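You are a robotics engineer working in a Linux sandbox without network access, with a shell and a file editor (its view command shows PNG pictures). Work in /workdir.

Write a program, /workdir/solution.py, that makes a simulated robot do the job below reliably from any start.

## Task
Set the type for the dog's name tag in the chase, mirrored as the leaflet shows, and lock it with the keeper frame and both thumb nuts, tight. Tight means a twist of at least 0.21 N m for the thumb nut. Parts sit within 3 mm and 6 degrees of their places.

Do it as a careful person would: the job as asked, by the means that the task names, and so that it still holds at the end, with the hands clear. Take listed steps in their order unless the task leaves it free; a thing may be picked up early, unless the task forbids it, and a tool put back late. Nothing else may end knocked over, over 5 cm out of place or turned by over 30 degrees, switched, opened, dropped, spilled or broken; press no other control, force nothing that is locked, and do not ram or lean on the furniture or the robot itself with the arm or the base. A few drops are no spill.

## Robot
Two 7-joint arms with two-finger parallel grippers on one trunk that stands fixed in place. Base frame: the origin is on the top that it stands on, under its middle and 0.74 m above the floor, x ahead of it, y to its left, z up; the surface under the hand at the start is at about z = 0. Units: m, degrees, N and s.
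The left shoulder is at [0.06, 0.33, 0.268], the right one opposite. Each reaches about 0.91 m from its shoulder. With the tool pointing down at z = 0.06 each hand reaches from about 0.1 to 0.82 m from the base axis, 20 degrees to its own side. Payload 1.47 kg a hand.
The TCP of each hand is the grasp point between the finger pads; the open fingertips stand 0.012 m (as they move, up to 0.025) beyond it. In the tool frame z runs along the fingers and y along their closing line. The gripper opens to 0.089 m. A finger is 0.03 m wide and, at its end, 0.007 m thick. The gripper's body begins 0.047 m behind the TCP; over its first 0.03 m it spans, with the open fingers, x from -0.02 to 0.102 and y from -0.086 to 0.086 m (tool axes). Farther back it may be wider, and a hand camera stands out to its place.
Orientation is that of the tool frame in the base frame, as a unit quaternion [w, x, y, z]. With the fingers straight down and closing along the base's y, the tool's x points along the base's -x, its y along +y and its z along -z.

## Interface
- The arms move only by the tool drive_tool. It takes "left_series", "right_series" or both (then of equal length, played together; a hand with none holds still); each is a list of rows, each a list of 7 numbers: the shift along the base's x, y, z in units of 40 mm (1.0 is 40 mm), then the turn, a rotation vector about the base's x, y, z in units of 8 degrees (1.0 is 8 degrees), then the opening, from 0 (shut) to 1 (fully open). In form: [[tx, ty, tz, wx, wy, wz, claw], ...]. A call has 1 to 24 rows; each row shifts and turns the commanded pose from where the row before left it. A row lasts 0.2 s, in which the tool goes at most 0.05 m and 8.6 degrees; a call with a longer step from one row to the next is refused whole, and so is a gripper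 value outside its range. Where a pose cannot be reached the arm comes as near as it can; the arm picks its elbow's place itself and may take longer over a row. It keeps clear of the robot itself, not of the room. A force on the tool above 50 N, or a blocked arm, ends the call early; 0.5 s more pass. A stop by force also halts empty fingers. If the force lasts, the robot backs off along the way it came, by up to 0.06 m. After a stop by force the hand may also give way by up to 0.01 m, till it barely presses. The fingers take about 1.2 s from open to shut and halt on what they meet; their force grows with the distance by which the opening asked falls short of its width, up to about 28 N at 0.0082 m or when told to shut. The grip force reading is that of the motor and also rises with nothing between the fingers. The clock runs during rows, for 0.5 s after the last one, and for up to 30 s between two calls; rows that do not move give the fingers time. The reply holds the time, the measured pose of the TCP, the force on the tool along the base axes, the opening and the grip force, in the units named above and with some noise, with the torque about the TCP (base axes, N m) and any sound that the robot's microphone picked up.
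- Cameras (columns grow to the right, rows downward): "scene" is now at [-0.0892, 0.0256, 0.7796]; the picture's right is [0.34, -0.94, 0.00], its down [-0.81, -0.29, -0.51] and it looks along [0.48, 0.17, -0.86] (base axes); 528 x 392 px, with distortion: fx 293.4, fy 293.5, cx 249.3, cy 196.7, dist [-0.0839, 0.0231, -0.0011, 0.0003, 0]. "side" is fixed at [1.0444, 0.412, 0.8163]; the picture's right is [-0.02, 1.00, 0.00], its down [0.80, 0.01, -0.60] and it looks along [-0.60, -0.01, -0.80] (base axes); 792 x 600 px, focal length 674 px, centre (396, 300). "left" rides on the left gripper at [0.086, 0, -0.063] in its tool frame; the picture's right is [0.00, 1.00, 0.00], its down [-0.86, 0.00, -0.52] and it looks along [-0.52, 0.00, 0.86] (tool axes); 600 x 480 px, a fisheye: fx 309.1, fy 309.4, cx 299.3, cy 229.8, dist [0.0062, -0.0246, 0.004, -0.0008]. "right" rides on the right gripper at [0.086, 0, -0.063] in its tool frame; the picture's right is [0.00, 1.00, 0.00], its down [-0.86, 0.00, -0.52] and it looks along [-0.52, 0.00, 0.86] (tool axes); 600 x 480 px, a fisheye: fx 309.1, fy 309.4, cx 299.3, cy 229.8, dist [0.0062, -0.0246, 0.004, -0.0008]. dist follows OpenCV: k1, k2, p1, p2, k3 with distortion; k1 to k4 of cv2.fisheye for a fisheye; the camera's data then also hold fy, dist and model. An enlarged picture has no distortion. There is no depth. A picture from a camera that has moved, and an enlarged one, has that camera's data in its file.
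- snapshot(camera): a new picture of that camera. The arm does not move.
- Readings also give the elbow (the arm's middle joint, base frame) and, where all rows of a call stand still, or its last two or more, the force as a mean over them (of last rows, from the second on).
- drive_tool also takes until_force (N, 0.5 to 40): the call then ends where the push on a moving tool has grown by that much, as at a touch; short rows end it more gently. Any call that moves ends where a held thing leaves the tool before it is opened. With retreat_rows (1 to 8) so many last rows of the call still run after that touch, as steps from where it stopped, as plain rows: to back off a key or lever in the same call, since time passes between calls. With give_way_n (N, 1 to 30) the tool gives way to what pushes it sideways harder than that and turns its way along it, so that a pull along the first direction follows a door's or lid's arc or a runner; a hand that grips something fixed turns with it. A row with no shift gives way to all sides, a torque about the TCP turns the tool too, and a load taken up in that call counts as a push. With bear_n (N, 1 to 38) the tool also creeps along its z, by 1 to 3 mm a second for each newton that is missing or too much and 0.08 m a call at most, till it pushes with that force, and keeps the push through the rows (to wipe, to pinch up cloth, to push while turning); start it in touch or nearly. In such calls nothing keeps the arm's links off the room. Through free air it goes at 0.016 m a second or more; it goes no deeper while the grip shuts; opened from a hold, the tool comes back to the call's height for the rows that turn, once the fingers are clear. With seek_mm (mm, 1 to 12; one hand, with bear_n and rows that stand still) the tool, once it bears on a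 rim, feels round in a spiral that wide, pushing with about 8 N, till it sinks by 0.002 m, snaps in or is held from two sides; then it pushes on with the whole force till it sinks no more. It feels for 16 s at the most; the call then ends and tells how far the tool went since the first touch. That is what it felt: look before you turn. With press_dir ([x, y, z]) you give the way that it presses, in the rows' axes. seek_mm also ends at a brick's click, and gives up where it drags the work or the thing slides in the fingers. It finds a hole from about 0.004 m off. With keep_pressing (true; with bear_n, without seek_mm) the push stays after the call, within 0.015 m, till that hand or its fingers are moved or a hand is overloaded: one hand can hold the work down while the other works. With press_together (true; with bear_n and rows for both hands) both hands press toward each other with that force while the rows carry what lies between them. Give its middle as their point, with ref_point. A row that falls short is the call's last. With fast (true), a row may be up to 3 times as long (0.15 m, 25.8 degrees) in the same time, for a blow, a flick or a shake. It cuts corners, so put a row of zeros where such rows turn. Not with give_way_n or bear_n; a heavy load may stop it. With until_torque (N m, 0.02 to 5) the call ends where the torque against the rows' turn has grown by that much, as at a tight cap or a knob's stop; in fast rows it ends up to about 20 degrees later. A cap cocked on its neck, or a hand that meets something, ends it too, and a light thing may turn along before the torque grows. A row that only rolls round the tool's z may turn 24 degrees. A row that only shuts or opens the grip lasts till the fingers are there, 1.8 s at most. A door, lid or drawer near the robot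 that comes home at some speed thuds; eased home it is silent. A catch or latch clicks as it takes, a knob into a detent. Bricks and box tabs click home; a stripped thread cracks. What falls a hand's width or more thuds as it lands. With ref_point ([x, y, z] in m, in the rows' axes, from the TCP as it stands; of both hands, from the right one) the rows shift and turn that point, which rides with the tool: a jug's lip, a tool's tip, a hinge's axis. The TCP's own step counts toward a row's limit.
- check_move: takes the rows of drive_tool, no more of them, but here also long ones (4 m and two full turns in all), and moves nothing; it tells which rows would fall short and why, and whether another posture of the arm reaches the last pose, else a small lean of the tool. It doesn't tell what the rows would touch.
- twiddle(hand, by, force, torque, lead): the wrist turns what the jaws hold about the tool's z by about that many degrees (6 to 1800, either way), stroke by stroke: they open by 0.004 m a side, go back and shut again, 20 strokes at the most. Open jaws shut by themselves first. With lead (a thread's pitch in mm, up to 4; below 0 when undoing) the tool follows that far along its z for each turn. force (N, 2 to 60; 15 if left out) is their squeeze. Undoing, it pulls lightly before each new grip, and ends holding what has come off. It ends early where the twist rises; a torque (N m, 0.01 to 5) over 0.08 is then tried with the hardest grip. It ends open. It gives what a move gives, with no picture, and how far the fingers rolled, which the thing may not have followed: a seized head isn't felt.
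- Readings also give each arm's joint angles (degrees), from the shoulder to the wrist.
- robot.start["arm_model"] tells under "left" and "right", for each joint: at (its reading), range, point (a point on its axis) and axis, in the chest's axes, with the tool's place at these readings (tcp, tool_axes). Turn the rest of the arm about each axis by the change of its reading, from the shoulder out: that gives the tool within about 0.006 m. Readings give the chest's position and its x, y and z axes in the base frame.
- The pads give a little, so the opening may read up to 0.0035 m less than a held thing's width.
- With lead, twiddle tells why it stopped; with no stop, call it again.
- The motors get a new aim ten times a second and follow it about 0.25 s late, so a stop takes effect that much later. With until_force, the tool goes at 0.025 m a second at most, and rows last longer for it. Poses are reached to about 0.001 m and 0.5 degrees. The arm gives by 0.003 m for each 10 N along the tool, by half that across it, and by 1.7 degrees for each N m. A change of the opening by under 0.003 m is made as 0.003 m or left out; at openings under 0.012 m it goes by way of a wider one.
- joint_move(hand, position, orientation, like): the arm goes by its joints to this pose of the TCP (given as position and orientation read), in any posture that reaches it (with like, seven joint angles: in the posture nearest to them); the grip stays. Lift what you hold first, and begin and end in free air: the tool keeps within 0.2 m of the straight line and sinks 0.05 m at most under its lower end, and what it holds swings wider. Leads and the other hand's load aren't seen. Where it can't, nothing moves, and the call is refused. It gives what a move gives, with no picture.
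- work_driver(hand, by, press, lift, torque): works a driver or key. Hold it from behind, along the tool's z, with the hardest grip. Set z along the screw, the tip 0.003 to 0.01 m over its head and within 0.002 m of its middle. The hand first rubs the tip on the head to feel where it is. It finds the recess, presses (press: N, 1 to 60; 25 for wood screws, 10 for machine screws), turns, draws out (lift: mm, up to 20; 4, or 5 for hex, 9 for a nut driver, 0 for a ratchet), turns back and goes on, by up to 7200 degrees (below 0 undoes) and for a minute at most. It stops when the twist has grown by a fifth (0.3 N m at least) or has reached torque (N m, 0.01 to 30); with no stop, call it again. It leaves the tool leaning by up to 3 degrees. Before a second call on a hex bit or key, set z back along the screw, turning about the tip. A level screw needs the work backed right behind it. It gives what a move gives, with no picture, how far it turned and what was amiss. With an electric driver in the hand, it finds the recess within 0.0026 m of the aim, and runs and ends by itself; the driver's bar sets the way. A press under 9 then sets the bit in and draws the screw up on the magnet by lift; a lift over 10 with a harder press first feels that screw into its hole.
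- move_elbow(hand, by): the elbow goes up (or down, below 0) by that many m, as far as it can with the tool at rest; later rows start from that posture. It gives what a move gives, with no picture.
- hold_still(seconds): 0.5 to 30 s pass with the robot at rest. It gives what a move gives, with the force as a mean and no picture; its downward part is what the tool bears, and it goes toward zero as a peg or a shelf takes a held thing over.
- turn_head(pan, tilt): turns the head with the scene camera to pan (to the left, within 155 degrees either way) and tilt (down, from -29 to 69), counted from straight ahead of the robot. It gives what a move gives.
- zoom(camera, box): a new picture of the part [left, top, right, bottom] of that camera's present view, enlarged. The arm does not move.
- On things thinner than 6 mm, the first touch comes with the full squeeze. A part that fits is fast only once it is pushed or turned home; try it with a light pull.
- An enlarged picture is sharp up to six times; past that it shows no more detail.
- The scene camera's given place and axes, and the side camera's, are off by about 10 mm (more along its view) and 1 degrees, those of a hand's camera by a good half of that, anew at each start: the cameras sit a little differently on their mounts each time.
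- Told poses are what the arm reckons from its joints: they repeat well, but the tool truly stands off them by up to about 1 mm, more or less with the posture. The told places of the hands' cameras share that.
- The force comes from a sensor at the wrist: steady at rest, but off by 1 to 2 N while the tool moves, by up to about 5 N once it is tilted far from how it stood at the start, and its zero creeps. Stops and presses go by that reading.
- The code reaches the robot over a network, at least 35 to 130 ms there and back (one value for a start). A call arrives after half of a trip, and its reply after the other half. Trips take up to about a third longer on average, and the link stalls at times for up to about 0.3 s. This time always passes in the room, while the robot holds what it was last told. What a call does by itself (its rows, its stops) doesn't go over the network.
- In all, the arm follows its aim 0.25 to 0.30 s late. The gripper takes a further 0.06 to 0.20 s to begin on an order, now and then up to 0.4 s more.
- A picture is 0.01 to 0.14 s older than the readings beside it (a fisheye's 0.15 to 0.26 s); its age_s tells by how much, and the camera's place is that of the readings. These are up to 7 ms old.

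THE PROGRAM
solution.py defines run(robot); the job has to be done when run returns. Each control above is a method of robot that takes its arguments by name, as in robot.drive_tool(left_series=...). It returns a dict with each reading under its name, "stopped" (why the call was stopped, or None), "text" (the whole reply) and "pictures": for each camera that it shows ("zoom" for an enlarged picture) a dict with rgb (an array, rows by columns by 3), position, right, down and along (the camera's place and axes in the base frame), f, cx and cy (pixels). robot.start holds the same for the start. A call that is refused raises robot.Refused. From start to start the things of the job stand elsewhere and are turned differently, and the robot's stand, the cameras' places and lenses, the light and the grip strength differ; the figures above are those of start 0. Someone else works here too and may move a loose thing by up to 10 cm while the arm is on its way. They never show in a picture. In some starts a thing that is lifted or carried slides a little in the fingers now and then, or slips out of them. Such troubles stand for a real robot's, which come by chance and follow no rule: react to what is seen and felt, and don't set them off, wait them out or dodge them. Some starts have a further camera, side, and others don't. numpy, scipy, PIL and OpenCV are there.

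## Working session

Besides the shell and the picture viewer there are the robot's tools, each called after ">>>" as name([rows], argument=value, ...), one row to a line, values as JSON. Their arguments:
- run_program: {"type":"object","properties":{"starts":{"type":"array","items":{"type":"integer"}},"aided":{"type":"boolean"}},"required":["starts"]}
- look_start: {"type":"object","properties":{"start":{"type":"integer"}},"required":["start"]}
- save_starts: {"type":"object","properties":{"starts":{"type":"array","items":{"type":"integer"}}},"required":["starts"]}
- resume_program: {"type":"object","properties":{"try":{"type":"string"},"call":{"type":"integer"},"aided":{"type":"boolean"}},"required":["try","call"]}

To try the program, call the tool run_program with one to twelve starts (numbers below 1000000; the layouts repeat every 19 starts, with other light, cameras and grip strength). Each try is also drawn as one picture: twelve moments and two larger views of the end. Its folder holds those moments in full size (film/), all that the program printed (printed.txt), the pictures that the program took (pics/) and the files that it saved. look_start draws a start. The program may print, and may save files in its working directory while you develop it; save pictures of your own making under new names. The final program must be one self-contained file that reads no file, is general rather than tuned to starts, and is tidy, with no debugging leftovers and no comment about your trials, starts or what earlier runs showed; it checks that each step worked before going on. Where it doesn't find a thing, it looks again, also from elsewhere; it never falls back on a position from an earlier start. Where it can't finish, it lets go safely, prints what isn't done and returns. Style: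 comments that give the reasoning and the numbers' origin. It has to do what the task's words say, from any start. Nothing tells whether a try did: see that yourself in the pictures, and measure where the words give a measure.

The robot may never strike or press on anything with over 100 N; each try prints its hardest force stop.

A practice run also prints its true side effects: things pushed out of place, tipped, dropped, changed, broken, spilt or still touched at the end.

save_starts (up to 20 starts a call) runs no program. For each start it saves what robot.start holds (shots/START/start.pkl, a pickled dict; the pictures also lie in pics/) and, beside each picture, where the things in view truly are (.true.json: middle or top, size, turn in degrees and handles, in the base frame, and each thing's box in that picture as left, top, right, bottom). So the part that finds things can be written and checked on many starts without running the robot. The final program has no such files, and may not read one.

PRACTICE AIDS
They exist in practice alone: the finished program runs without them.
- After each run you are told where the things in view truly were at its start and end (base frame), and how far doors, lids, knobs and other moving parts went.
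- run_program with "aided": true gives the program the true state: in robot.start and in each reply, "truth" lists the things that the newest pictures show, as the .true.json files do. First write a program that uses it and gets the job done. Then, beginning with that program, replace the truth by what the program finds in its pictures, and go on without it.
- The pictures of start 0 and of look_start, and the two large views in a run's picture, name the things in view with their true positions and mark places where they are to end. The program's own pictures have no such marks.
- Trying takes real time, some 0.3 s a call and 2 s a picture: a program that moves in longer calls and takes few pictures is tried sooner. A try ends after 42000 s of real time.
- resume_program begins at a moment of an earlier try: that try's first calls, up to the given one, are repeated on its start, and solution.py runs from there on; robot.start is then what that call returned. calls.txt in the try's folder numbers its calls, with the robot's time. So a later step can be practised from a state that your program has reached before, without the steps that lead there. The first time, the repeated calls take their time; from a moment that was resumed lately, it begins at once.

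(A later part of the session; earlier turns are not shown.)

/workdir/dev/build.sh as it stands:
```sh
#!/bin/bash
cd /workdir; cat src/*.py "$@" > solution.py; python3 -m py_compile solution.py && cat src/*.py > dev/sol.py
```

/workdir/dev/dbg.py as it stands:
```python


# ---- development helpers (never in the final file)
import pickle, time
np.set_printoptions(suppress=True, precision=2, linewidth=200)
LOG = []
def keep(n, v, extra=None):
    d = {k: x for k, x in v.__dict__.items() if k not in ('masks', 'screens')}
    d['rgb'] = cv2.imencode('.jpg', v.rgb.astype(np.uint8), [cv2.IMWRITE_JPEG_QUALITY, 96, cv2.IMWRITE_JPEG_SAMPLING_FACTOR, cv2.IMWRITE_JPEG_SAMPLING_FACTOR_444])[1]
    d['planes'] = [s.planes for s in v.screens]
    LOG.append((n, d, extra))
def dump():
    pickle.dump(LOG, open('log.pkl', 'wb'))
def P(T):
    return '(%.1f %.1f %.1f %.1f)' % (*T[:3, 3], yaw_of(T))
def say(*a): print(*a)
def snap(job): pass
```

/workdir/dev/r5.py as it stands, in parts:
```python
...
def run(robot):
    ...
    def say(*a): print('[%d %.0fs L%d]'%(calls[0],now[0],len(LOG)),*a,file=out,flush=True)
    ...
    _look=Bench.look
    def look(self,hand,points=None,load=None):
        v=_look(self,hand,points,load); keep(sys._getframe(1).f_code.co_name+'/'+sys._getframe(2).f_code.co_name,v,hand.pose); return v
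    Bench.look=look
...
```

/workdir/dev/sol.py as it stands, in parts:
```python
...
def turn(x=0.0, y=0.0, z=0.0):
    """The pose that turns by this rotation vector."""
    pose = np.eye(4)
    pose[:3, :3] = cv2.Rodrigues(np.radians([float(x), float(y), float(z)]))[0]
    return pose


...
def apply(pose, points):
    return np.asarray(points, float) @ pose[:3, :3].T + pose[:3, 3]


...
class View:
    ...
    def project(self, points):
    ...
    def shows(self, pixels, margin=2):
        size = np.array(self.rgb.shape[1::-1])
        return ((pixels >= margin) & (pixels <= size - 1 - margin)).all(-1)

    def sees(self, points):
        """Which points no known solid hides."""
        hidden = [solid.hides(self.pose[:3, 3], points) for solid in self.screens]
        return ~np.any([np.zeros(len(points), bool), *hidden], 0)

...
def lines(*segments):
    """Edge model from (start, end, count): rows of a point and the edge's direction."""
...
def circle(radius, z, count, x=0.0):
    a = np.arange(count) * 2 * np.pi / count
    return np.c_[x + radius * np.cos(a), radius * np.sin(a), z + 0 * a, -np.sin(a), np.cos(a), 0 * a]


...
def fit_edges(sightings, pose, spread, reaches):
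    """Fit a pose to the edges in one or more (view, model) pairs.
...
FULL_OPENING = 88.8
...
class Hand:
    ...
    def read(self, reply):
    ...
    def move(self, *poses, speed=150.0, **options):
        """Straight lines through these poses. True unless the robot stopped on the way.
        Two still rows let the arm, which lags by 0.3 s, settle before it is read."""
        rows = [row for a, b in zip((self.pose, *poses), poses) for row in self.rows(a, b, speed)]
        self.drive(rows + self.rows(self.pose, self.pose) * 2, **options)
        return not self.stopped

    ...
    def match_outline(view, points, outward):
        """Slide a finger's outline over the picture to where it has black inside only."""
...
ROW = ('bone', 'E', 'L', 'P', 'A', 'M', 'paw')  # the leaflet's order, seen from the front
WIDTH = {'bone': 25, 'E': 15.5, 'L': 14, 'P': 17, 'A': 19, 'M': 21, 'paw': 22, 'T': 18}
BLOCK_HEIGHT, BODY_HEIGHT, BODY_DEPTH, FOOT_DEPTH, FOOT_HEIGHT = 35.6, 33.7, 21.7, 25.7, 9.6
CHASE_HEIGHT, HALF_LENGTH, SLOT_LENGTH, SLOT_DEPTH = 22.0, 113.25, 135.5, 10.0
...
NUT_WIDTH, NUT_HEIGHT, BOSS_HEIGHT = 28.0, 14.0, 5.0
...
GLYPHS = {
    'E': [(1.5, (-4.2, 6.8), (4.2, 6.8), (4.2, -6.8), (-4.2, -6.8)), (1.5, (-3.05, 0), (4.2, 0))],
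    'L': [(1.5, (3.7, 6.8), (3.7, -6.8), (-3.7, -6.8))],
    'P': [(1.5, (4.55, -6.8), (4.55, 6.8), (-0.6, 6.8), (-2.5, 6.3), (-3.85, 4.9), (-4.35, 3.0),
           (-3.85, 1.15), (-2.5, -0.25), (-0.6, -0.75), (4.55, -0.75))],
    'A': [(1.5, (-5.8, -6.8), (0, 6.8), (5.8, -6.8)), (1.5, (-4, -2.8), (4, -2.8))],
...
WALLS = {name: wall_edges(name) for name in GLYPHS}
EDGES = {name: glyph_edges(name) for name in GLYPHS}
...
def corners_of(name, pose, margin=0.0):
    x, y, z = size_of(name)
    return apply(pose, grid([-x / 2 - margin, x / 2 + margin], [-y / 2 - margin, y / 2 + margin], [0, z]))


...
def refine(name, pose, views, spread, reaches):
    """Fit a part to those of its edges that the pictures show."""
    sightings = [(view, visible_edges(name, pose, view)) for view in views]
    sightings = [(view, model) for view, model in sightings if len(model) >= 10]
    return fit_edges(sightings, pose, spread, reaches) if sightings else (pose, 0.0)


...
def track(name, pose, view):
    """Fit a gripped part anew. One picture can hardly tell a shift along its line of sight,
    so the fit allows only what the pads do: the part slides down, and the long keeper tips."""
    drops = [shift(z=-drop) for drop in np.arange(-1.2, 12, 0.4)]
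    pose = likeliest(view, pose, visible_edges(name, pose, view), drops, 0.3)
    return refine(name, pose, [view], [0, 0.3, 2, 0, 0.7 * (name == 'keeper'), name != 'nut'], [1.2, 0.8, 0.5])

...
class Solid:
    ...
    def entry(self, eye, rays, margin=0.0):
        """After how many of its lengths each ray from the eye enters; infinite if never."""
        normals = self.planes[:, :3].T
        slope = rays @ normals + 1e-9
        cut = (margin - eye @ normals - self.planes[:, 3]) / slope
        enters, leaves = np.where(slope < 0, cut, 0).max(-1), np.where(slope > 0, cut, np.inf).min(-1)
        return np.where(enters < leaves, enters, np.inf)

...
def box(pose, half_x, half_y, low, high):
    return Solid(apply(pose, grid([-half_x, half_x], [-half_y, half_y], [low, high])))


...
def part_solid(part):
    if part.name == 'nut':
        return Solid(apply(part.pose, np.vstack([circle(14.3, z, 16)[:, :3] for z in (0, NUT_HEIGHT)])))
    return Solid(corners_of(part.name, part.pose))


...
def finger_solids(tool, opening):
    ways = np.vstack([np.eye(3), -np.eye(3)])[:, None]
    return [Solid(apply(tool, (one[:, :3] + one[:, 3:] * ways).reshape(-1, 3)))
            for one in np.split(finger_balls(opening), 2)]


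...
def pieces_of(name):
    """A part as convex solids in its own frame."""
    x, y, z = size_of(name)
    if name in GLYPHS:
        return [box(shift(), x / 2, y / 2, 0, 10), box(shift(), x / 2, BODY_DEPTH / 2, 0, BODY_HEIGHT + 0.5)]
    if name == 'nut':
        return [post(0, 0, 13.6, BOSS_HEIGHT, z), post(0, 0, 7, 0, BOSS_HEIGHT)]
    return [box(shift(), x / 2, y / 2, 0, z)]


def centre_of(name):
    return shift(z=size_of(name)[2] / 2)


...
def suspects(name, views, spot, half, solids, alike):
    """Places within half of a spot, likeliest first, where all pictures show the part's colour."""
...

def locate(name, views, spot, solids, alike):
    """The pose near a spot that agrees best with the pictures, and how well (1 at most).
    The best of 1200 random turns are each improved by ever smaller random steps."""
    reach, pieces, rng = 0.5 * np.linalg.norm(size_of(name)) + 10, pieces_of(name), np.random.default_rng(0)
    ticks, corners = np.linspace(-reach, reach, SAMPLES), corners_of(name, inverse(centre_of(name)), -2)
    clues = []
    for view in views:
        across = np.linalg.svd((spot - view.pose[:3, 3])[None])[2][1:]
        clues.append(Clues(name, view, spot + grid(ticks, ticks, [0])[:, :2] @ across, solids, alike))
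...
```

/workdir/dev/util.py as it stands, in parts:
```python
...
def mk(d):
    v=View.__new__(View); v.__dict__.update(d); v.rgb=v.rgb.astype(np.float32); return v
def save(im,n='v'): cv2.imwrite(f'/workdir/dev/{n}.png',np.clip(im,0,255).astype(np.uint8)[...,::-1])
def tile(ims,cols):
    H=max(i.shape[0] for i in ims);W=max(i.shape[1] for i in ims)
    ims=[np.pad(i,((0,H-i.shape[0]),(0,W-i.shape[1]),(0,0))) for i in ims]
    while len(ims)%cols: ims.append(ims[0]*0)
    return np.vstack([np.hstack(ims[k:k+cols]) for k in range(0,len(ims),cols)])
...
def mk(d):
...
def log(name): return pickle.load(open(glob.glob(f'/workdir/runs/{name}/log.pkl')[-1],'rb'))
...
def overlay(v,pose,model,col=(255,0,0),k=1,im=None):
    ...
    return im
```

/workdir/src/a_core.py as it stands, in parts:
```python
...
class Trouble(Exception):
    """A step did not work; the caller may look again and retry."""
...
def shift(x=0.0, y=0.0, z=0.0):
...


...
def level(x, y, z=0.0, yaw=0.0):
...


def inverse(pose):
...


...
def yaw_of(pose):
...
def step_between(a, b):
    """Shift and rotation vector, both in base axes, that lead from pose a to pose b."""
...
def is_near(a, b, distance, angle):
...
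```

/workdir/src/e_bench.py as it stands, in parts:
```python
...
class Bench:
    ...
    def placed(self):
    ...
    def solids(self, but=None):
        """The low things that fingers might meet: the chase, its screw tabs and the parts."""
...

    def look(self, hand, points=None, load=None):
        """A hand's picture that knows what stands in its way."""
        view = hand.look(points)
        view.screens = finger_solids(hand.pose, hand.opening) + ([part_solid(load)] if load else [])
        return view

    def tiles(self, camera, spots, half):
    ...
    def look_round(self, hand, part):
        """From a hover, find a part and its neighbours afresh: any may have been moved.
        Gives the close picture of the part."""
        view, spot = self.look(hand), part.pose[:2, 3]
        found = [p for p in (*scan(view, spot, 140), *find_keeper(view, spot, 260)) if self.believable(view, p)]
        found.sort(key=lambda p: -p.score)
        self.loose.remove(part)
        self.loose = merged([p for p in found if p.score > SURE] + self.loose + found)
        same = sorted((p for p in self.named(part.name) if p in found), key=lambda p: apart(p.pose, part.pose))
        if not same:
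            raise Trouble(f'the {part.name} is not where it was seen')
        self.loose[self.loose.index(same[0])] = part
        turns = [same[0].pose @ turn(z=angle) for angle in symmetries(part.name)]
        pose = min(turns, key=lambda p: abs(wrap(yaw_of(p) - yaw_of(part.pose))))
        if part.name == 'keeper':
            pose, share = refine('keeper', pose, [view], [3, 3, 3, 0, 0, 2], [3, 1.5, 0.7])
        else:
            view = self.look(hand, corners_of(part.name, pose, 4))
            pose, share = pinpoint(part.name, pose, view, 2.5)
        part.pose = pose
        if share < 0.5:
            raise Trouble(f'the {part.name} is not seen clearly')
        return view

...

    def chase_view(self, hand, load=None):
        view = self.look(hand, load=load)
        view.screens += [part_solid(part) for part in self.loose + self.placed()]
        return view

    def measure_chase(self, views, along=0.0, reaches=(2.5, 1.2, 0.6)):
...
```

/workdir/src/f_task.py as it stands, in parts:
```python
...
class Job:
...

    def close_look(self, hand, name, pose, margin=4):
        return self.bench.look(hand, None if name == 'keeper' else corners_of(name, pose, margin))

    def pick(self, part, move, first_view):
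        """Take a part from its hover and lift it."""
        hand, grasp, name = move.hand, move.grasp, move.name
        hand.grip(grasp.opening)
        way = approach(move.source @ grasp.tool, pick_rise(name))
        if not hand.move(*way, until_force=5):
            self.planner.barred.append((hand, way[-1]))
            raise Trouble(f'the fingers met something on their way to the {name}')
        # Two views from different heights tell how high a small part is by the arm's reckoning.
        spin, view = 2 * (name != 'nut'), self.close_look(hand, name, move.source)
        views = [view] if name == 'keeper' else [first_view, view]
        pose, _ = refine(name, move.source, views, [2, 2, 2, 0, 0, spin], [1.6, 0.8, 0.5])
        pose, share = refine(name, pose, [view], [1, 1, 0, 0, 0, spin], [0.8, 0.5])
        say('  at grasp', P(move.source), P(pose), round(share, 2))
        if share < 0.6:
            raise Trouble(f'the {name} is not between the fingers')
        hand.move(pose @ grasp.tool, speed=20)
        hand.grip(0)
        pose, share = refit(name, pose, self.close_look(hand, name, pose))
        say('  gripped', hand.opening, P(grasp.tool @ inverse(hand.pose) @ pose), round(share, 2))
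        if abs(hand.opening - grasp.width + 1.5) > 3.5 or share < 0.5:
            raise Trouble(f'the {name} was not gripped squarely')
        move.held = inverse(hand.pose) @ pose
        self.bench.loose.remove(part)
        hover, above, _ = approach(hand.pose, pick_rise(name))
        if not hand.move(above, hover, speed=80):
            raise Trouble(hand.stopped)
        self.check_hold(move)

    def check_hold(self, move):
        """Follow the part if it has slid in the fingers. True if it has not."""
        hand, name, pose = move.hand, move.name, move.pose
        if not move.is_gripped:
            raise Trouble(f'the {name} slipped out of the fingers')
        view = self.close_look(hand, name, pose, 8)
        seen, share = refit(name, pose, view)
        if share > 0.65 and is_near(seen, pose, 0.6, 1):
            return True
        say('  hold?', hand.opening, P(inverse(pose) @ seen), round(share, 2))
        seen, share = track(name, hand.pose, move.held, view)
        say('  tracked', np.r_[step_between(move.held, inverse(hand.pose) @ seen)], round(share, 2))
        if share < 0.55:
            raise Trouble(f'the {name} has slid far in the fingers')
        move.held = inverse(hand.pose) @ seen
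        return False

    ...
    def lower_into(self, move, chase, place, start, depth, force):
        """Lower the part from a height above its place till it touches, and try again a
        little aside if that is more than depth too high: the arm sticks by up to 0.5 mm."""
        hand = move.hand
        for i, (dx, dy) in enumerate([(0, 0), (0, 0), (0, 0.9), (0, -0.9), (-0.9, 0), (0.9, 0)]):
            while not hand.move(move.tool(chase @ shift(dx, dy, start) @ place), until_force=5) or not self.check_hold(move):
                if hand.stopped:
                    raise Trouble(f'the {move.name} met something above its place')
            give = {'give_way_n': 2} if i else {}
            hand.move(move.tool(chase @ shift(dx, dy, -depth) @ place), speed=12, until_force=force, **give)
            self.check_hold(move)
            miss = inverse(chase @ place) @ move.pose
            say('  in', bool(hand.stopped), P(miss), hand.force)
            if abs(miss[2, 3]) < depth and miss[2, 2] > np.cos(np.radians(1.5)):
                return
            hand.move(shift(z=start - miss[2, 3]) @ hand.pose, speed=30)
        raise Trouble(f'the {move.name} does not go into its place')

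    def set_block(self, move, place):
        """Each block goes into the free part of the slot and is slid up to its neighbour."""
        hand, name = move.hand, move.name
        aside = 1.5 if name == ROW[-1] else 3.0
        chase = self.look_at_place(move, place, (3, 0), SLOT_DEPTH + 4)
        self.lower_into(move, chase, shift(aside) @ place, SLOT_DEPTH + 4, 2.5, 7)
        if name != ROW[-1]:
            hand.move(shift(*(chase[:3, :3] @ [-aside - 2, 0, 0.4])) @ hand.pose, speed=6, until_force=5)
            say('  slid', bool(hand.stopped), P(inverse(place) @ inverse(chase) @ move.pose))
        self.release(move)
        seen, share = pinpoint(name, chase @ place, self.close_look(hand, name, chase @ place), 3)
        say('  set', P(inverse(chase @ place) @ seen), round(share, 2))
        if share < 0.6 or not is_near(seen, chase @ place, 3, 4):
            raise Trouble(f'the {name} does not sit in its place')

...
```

```bash
cd /workdir && python3 - <<'EOF'
import re
def sub(f, a, b, n=1):
    s=open(f).read(); assert s.count(a)>=1,(f,a); open(f,'w').write(s.replace(a,b) if n==0 else s.replace(a,b,n))
B='src/e_bench.py'; T='src/f_task.py'
sub(B,'''    def look(self, hand, points=None, load=None):
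        """A hand's picture that knows what stands in its way."""
        view = hand.look(points)
        view.screens = finger_solids(hand.pose, hand.opening) + ([part_solid(load)] if load else [])
        return view
''','''    def look(self, hand, points=None, screens=()):
        """A hand's picture that knows what stands in its way."""
        view = hand.look(points)
        view.screens = [*finger_solids(hand.pose, hand.opening), *screens]
        return view

    def close_look(self, hand, name, pose, margin=4, but=None):
        return self.look(hand, None if name == 'keeper' else corners_of(name, pose, margin), self.solids(but))
''')
sub(B,'''        if part.name == 'keeper':
            pose, share = refine('keeper', pose, [view], [3, 3, 3, 0, 0, 2], [3, 1.5, 0.7])
        else:
            view = self.look(hand, corners_of(part.name, pose, 4))
            pose, share''','''        view = self.close_look(hand, part.name, pose, but=part)
        if part.name == 'keeper':
            pose, share = refine('keeper', pose, [view], [3, 3, 3, 0, 0, 2], [3, 1.5, 0.7])
        else:
            pose, share''')
sub(B,'''    def chase_view(self, hand, load=None):
        view = self.look(hand, load=load)
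        view.screens += [part_solid(part) for part in self.loose + self.placed()]
        return view
''','''    def chase_view(self, hand, *load):
        return self.look(hand, None, [part_solid(part) for part in (*self.loose, *self.placed(), *load)])
''')
sub(T,'''    def close_look(self, hand, name, pose, margin=4):
        return self.bench.look(hand, None if name == 'keeper' else corners_of(name, pose, margin))

''','')
sub(T,"self.close_look(hand, name, move.source)","self.bench.close_look(hand, name, move.source, but=part)")
sub(T,"pose, share = refit(name, pose, self.close_look(hand, name, pose))","pose, share = refine(name, pose, [self.bench.close_look(hand, name, pose, but=part)], [1, 1, 0, 0, 0, spin], [1.2, 0.8, 0.5])")
sub(T,'''        view = self.close_look(hand, name, pose, 8)
        seen, share = refit(name, pose, view)
        if share > 0.65 and is_near(seen, pose, 0.6, 1):
            return True
        say('  hold?', hand.opening, P(inverse(pose) @ seen), round(share, 2))
        seen, share = track(name, hand.pose, move.held, view)
        say('  tracked', np.r_[step_between(move.held, inverse(hand.pose) @ seen)], round(share, 2))
        if share < 0.55:
            raise Trouble(f'the {name} has slid far in the fingers')
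''','''        seen, share = track(name, pose, self.bench.close_look(hand, name, pose, 8))
        say('  tracked', np.r_[step_between(np.eye(4), inverse(pose) @ seen)], round(share, 2))
        if share < 0.55:
            raise Trouble(f'the {name} has slid far in the fingers')
        if is_near(seen, pose, 0.8, 2):
            return True
''')
sub(T,"self.close_look(","self.bench.close_look(",0)
sub(T,"[(0, 0), (0, 0), (0, 0.9), (0, -0.9), (-0.9, 0), (0.9, 0)]","[(0, 0), (0, 0), (-0.9, 0), (0, 0.9), (0, -0.9), (0.9, 0)]")
sub(T,"aside = 1.5 if name == ROW[-1] else 3.0","aside = 0.5 if name == ROW[-1] else 3.0")
sub('dev/r5.py',"def look(self,hand,points=None,load=None):\n        v=_look(self,hand,points,load); keep(sys._getframe(1).f_code.co_name+'/'+sys._getframe(2).f_code.co_name,v,hand.pose); return v",
 "def look(self,hand,*a):\n        v=_look(self,hand,*a); keep('/'.join(sys._getframe(k).f_code.co_name for k in (1,2,3)),v,hand.pose); return v")
EOF
dev/build.sh dev/dbg.py dev/r5.py && grep -n "close_look" src/*.py; cat dev/r7.py; ls runs | tail -12
```

```text
src/e_bench.py:81:    def close_look(self, hand, name, pose, margin=4, but=None):
src/e_bench.py:160:        view = self.close_look(hand, part.name, pose, but=part)
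src/f_task.py:240:        spin, view = 2 * (name != 'nut'), self.bench.close_look(hand, name, move.source, but=part)
src/f_task.py:249:        pose, share = refine(name, pose, [self.bench.close_look(hand, name, pose, but=part)], [1, 1, 0, 0, 0, spin], [1.2, 0.8, 0.5])
src/f_task.py:265:        seen, share = track(name, pose, self.bench.close_look(hand, name, pose, 8))
src/f_task.py:338:        seen, share = pinpoint(name, chase @ place, self.bench.close_look(hand, name, chase @ place), 3)
src/f_task.py:412:            view = self.bench.close_look(hand, 'nut', nut, reach + 2)
def run(robot):
    import os
    print(os.path.exists('/workdir/shots/16/start.pkl'), os.getcwd())
    h=resumed(robot,'left',CAMERA_MOUNT); h.kinematics=type('K',(),{'roll_sense':-1})
    print(h.joints, P(h.pose)); h.grip(FULL_OPENING); print(h.calibrate()); h.grip(FULL_OPENING)
    r=robot.snapshot(camera='left'); t=r['truth']; t=t['things'] if isinstance(t,dict) else t
    print([x for x in t if 'bone' in x['name']])
    h.move(shift(230,-181,125)@turn(z=yaw_of(h.pose))@DOWN)
    for a in (0,100,-200):
        h.roll(a); print(h.joints[6]); keep('round',h.look(),h.pose); keep('zoom',h.look(grid([200,260],[-211,-151],[10,50])),h.pose)
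    dump()
025_start30
026_start30
027_start30
028_start30
029_start30
030_start30
031_start30
032_start34
032_start35
032_start36
032_start37
033_start35
```

```bash
cd /workdir/dev && cat > fall1.py <<'EOF'
from util import *
import time
L=log('033_start35')
views=[mk(d) for n,d,T in L if n=='round']; zs=[mk(d) for n,d,T in L if n=='zoom']
chase=level(250,-203,22,-45)
c,sh=refine('chase',chase,views,[5,5,2,.3,.3,2],(4,2,1,.6)); print(P(c),sh)
chase=level(*c[:3,3],yaw_of(c))
def chase_solids(chase):
    # floor under the slot, two long walls, two end blocks
    return [box(chase,HALF_LENGTH,35,-CHASE_HEIGHT,-SLOT_DEPTH)]+[box(chase@shift(y=s*24.1),HALF_LENGTH,10.9,-SLOT_DEPTH,0) for s in (-1,1)]+[box(chase@shift(x=s*90.5),22.7,35,-SLOT_DEPTH,0) for s in(-1,1)]
solids=chase_solids(chase)
for v,(n,d,T) in zip(views,[e for e in L if e[0]=='round']): v.screens=finger_solids(T,FULL_OPENING)
t=time.time()
S=list(suspects('bone',views,np.array([250,-203]),120,solids,[])); print(S,time.time()-t)
for vs in (views,zs):
    t=time.time(); pose,q=locate('bone',vs,S[0],solids,[]); print(pose@centre_of('bone'),q,time.time()-t)
ims=[]
for v in zs:
    im=overlay(v,pose,np.vstack([EDGES['bone'],WALLS['bone']])); ims.append(cv2.resize(im,(420,int(420*im.shape[0]/im.shape[1]))))
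for v in views: ims.append(cv2.resize(v.rgb,(420,336)))
save(tile(ims,3))
EOF
python3 fall1.py
```

```text
(248.8 -203.5 20.6 -45.0) 0.8702830188679245
[array([ 228.53, -181.53,   27.  ]), array([332.11, -83.  ,  13.  ]), array([ 296.74, -143.63,    6.  ])] 1.0852746963500977
[[   0.59    0.33   -0.74  227.39]
 [   0.57    0.49    0.67 -178.9 ]
 [   0.58   -0.81    0.1    27.87]
 [   0.      0.      0.      1.  ]] 0.8769218363100743 28.411413192749023
[[   0.31    0.6     0.74  230.11]
 [   0.41    0.62   -0.67 -180.62]
 [  -0.86    0.51   -0.05   26.09]
 [   0.      0.      0.      1.  ]] 0.40530050303757825 23.776795864105225
```

View /workdir/dev/v.png

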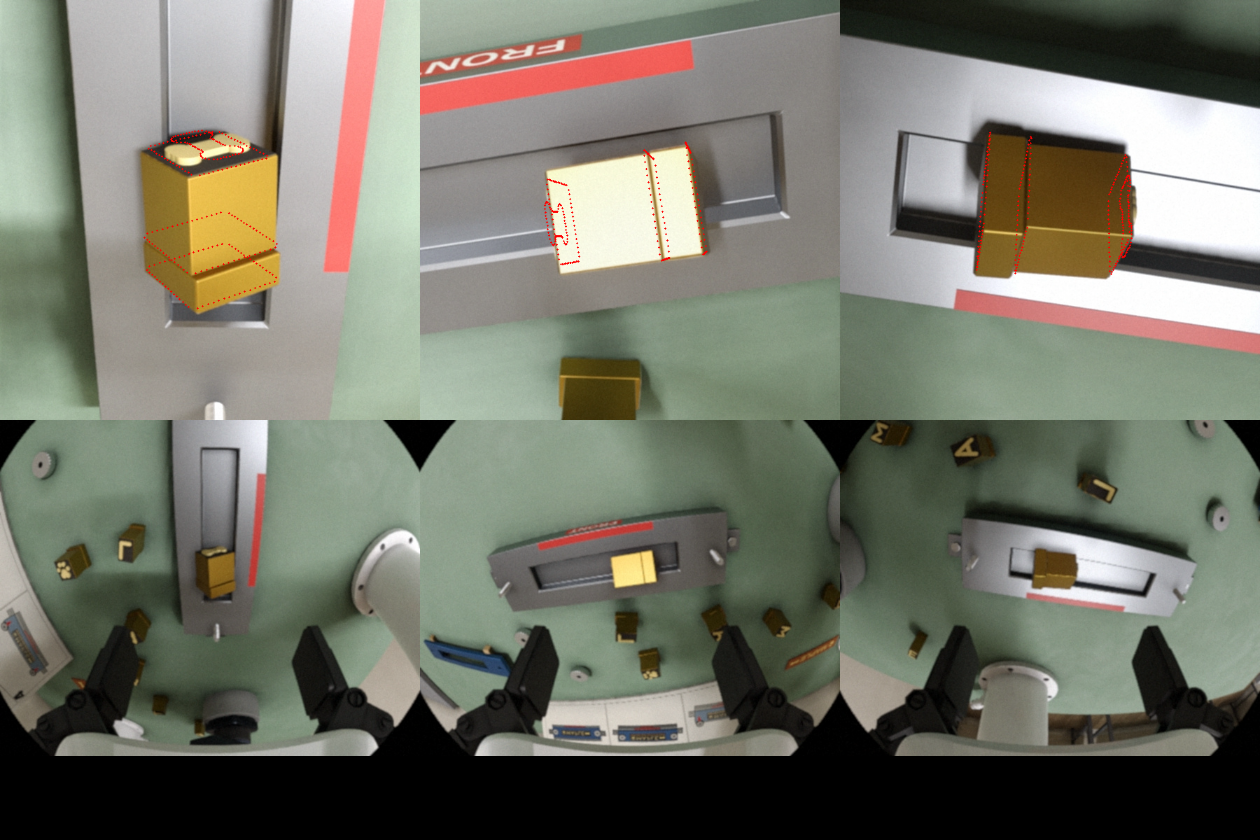

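```bash
cd /workdir && python3 - <<'EOF'
s=open('src/e_fallen.py').read()
s=s.replace("box(shift(), x / 2, BODY_DEPTH / 2, 0, BODY_HEIGHT + 0.5)]","box(shift(), x / 2, BODY_DEPTH / 2, 0, BODY_HEIGHT + 0.8)]")
s=s.replace("def locate(name, views, spot, solids, alike):","def match_outline(name, views, spot, solids, alike):")
s+='''

def bare_edges(name, pose, view):
    """Those of all a part's edges that a picture shows, whichever way the part lies."""
    if name == 'nut':
        model = np.vstack([EDGES[name], circle(13.2, BOSS_HEIGHT, 48), circle(6.7, 0, 32), circle(3.3, 0, 24)])
    elif name == 'keeper':
        model = np.vstack([EDGES[name], EDGES[name] - [0, 0, 7.2, 0, 0, 0]])
    else:
        corners = [((x * WIDTH[name] / 2, y * depth / 2, low), (x * WIDTH[name] / 2, y * depth / 2, high), count)
                   for x, y in product((-1, 1), repeat=2)
                   for depth, low, high, count in ((FOOT_DEPTH, 0, 10, 6), (BODY_DEPTH, 10, BODY_HEIGHT, 14))]
        model = np.vstack([WALLS[name], lines(*corners), EDGES[name][::3]])
    eye, points = apply(inverse(pose), view.pose[:3, 3]), apply(pose, model[:, :3])
    behind = np.any([piece.entry(eye, model[:, :3] - eye, -0.9) < 1 for piece in pieces_of(name)], 0)
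    return model[~behind & view.shows(view.project(points), 8) & view.sees(points)]


def match_edges(name, pose, views):
    """An outline leaves open which end is which, so the part's edges are fitted each way
    round. Gives the best pose and the share of its edges that the pictures show."""
    middle, fits = centre_of(name), []
    for flip, spin in product((0, 180), (0, 90, 180, 270) if name in GLYPHS else (0,)):
        fit, share = pose @ middle @ turn(x=flip) @ turn(z=spin) @ inverse(middle), 0.0
        for reaches in (3, 2), (1.2, 0.7):
            sightings = [(view, bare_edges(name, fit, view)) for view in views]
            sightings = [(view, model) for view, model in sightings if len(model) >= 10]
            if sightings:
                fit, share = fit_edges(sightings, fit, [2, 2, 2, 6, 6, 6 * (name != 'nut')], reaches)
        fits.append((fit, share))
    say('  ways', [round(s, 2) for _, s in fits])
    return max(fits, key=lambda fit: fit[1])
'''
open('src/e_fallen.py','w').write(s)
s=open('dev/build.sh').read()
open('dev/build.sh','w').write(s.replace("cat src/*.py > dev/sol.py","cat src/*.py dev/dbg.py > dev/sol.py"))
EOF
dev/build.sh dev/dbg.py dev/r5.py; cd dev; python3 - <<'EOF'
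s=open('fall1.py').read()
a=s.index('for vs in'); b=s.index('ims=[]')
s=s[:a]+'''t=time.time(); pose,q=match_outline('bone',views,S[0],solids,[]); print(pose@centre_of('bone'),q,time.time()-t)
for v in zs: v.screens=solids
t=time.time(); pose,q=match_edges('bone',pose,zs); print(pose@centre_of('bone'),q,time.time()-t)
'''+s[b:].replace("np.vstack([EDGES['bone'],WALLS['bone']])","bare_edges('bone',pose,v)")
open('fall1.py','w').write(s)
EOF
python3 fall1.py
```

```text
(248.8 -203.5 20.6 -45.0) 0.8702830188679245
[array([ 228.53, -181.53,   27.  ]), array([332.11, -83.  ,  13.  ]), array([ 296.74, -143.63,    6.  ])] 0.8809142112731934
[[   0.59    0.34   -0.73  227.58]
 [   0.57    0.47    0.68 -179.08]
 [   0.58   -0.81    0.08   27.82]
 [   0.      0.      0.      1.  ]] 0.8757542496562367 20.479615449905396
  ways [np.float64(0.35), np.float64(0.27), np.float64(0.33), np.float64(0.26), np.float64(0.45), np.float64(0.45), np.float64(0.45), np.float64(0.35)]
[[  -0.59    0.33    0.73  229.71]
 [  -0.6     0.43   -0.68 -180.79]
 [  -0.54   -0.84   -0.06   27.39]
 [   0.      0.      0.      1.  ]] 0.4542483660130719 2.7323484420776367
```

```bash
cd /workdir && python3 - <<'EOF'
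s=open('src/e_fallen.py').read()
a=s.index("def match_edges")
s=s[:a]+'''def match_edges(name, pose, views):
    """An outline leaves open which end is which, so the part's edges are fitted each way
    round. Gives the best pose and the share of its edges that the pictures show. Pictures
    from different sides disagree by up to 1 mm, so each is shifted before it is counted."""
    middle, fits = centre_of(name), []
    for flip, spin in product((0, 180), (0, 90, 180, 270) if name in GLYPHS else (0,)):
        fit = pose @ middle @ turn(x=flip) @ turn(z=spin) @ inverse(middle)
        for reaches in (3, 2), (1.5, 1):
            sightings = [(view, bare_edges(name, fit, view)) for view in views]
            sightings = [(view, model) for view, model in sightings if len(model) >= 10]
            if len(sightings) < 2:
                return pose, 0.0
            fit, _ = fit_edges(sightings, fit, [2, 2, 2, 6, 6, 6 * (name != 'nut')], reaches)
        fits.append((fit, np.mean([fit_edges([one], fit, [1, 1, 1, 0, 0, 0], (1, 0.6))[1] for one in sightings])))
    say('  ways', np.round([s for _, s in fits], 2))
    return max(fits, key=lambda fit: fit[1])
'''
open('src/e_fallen.py','w').write(s)
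EOF
dev/build.sh dev/dbg.py dev/r5.py; cd dev; python3 fall1.py; python3 - <<'EOF'
import cv2
im=cv2.imread('/workdir/dev/v.png'); cv2.imwrite('/workdir/dev/v.png',im[:420])
EOF
```

```text
(248.8 -203.5 20.6 -45.0) 0.8702830188679245
[array([ 228.53, -181.53,   27.  ]), array([332.11, -83.  ,  13.  ]), array([ 296.74, -143.63,    6.  ])] 1.1691887378692627
[[   0.59    0.34   -0.73  227.58]
 [   0.57    0.47    0.68 -179.08]
 [   0.58   -0.81    0.08   27.82]
 [   0.      0.      0.      1.  ]] 0.8757542496562367 35.07863211631775
  ways [0.4  0.34 0.43 0.34 0.56 0.51 0.57 0.46]
[[  -0.59    0.33    0.73  229.7 ]
 [  -0.6     0.43   -0.68 -180.78]
 [  -0.54   -0.84   -0.06   27.39]
 [   0.      0.      0.      1.  ]] 0.5740009011982917 2.2558915615081787
```

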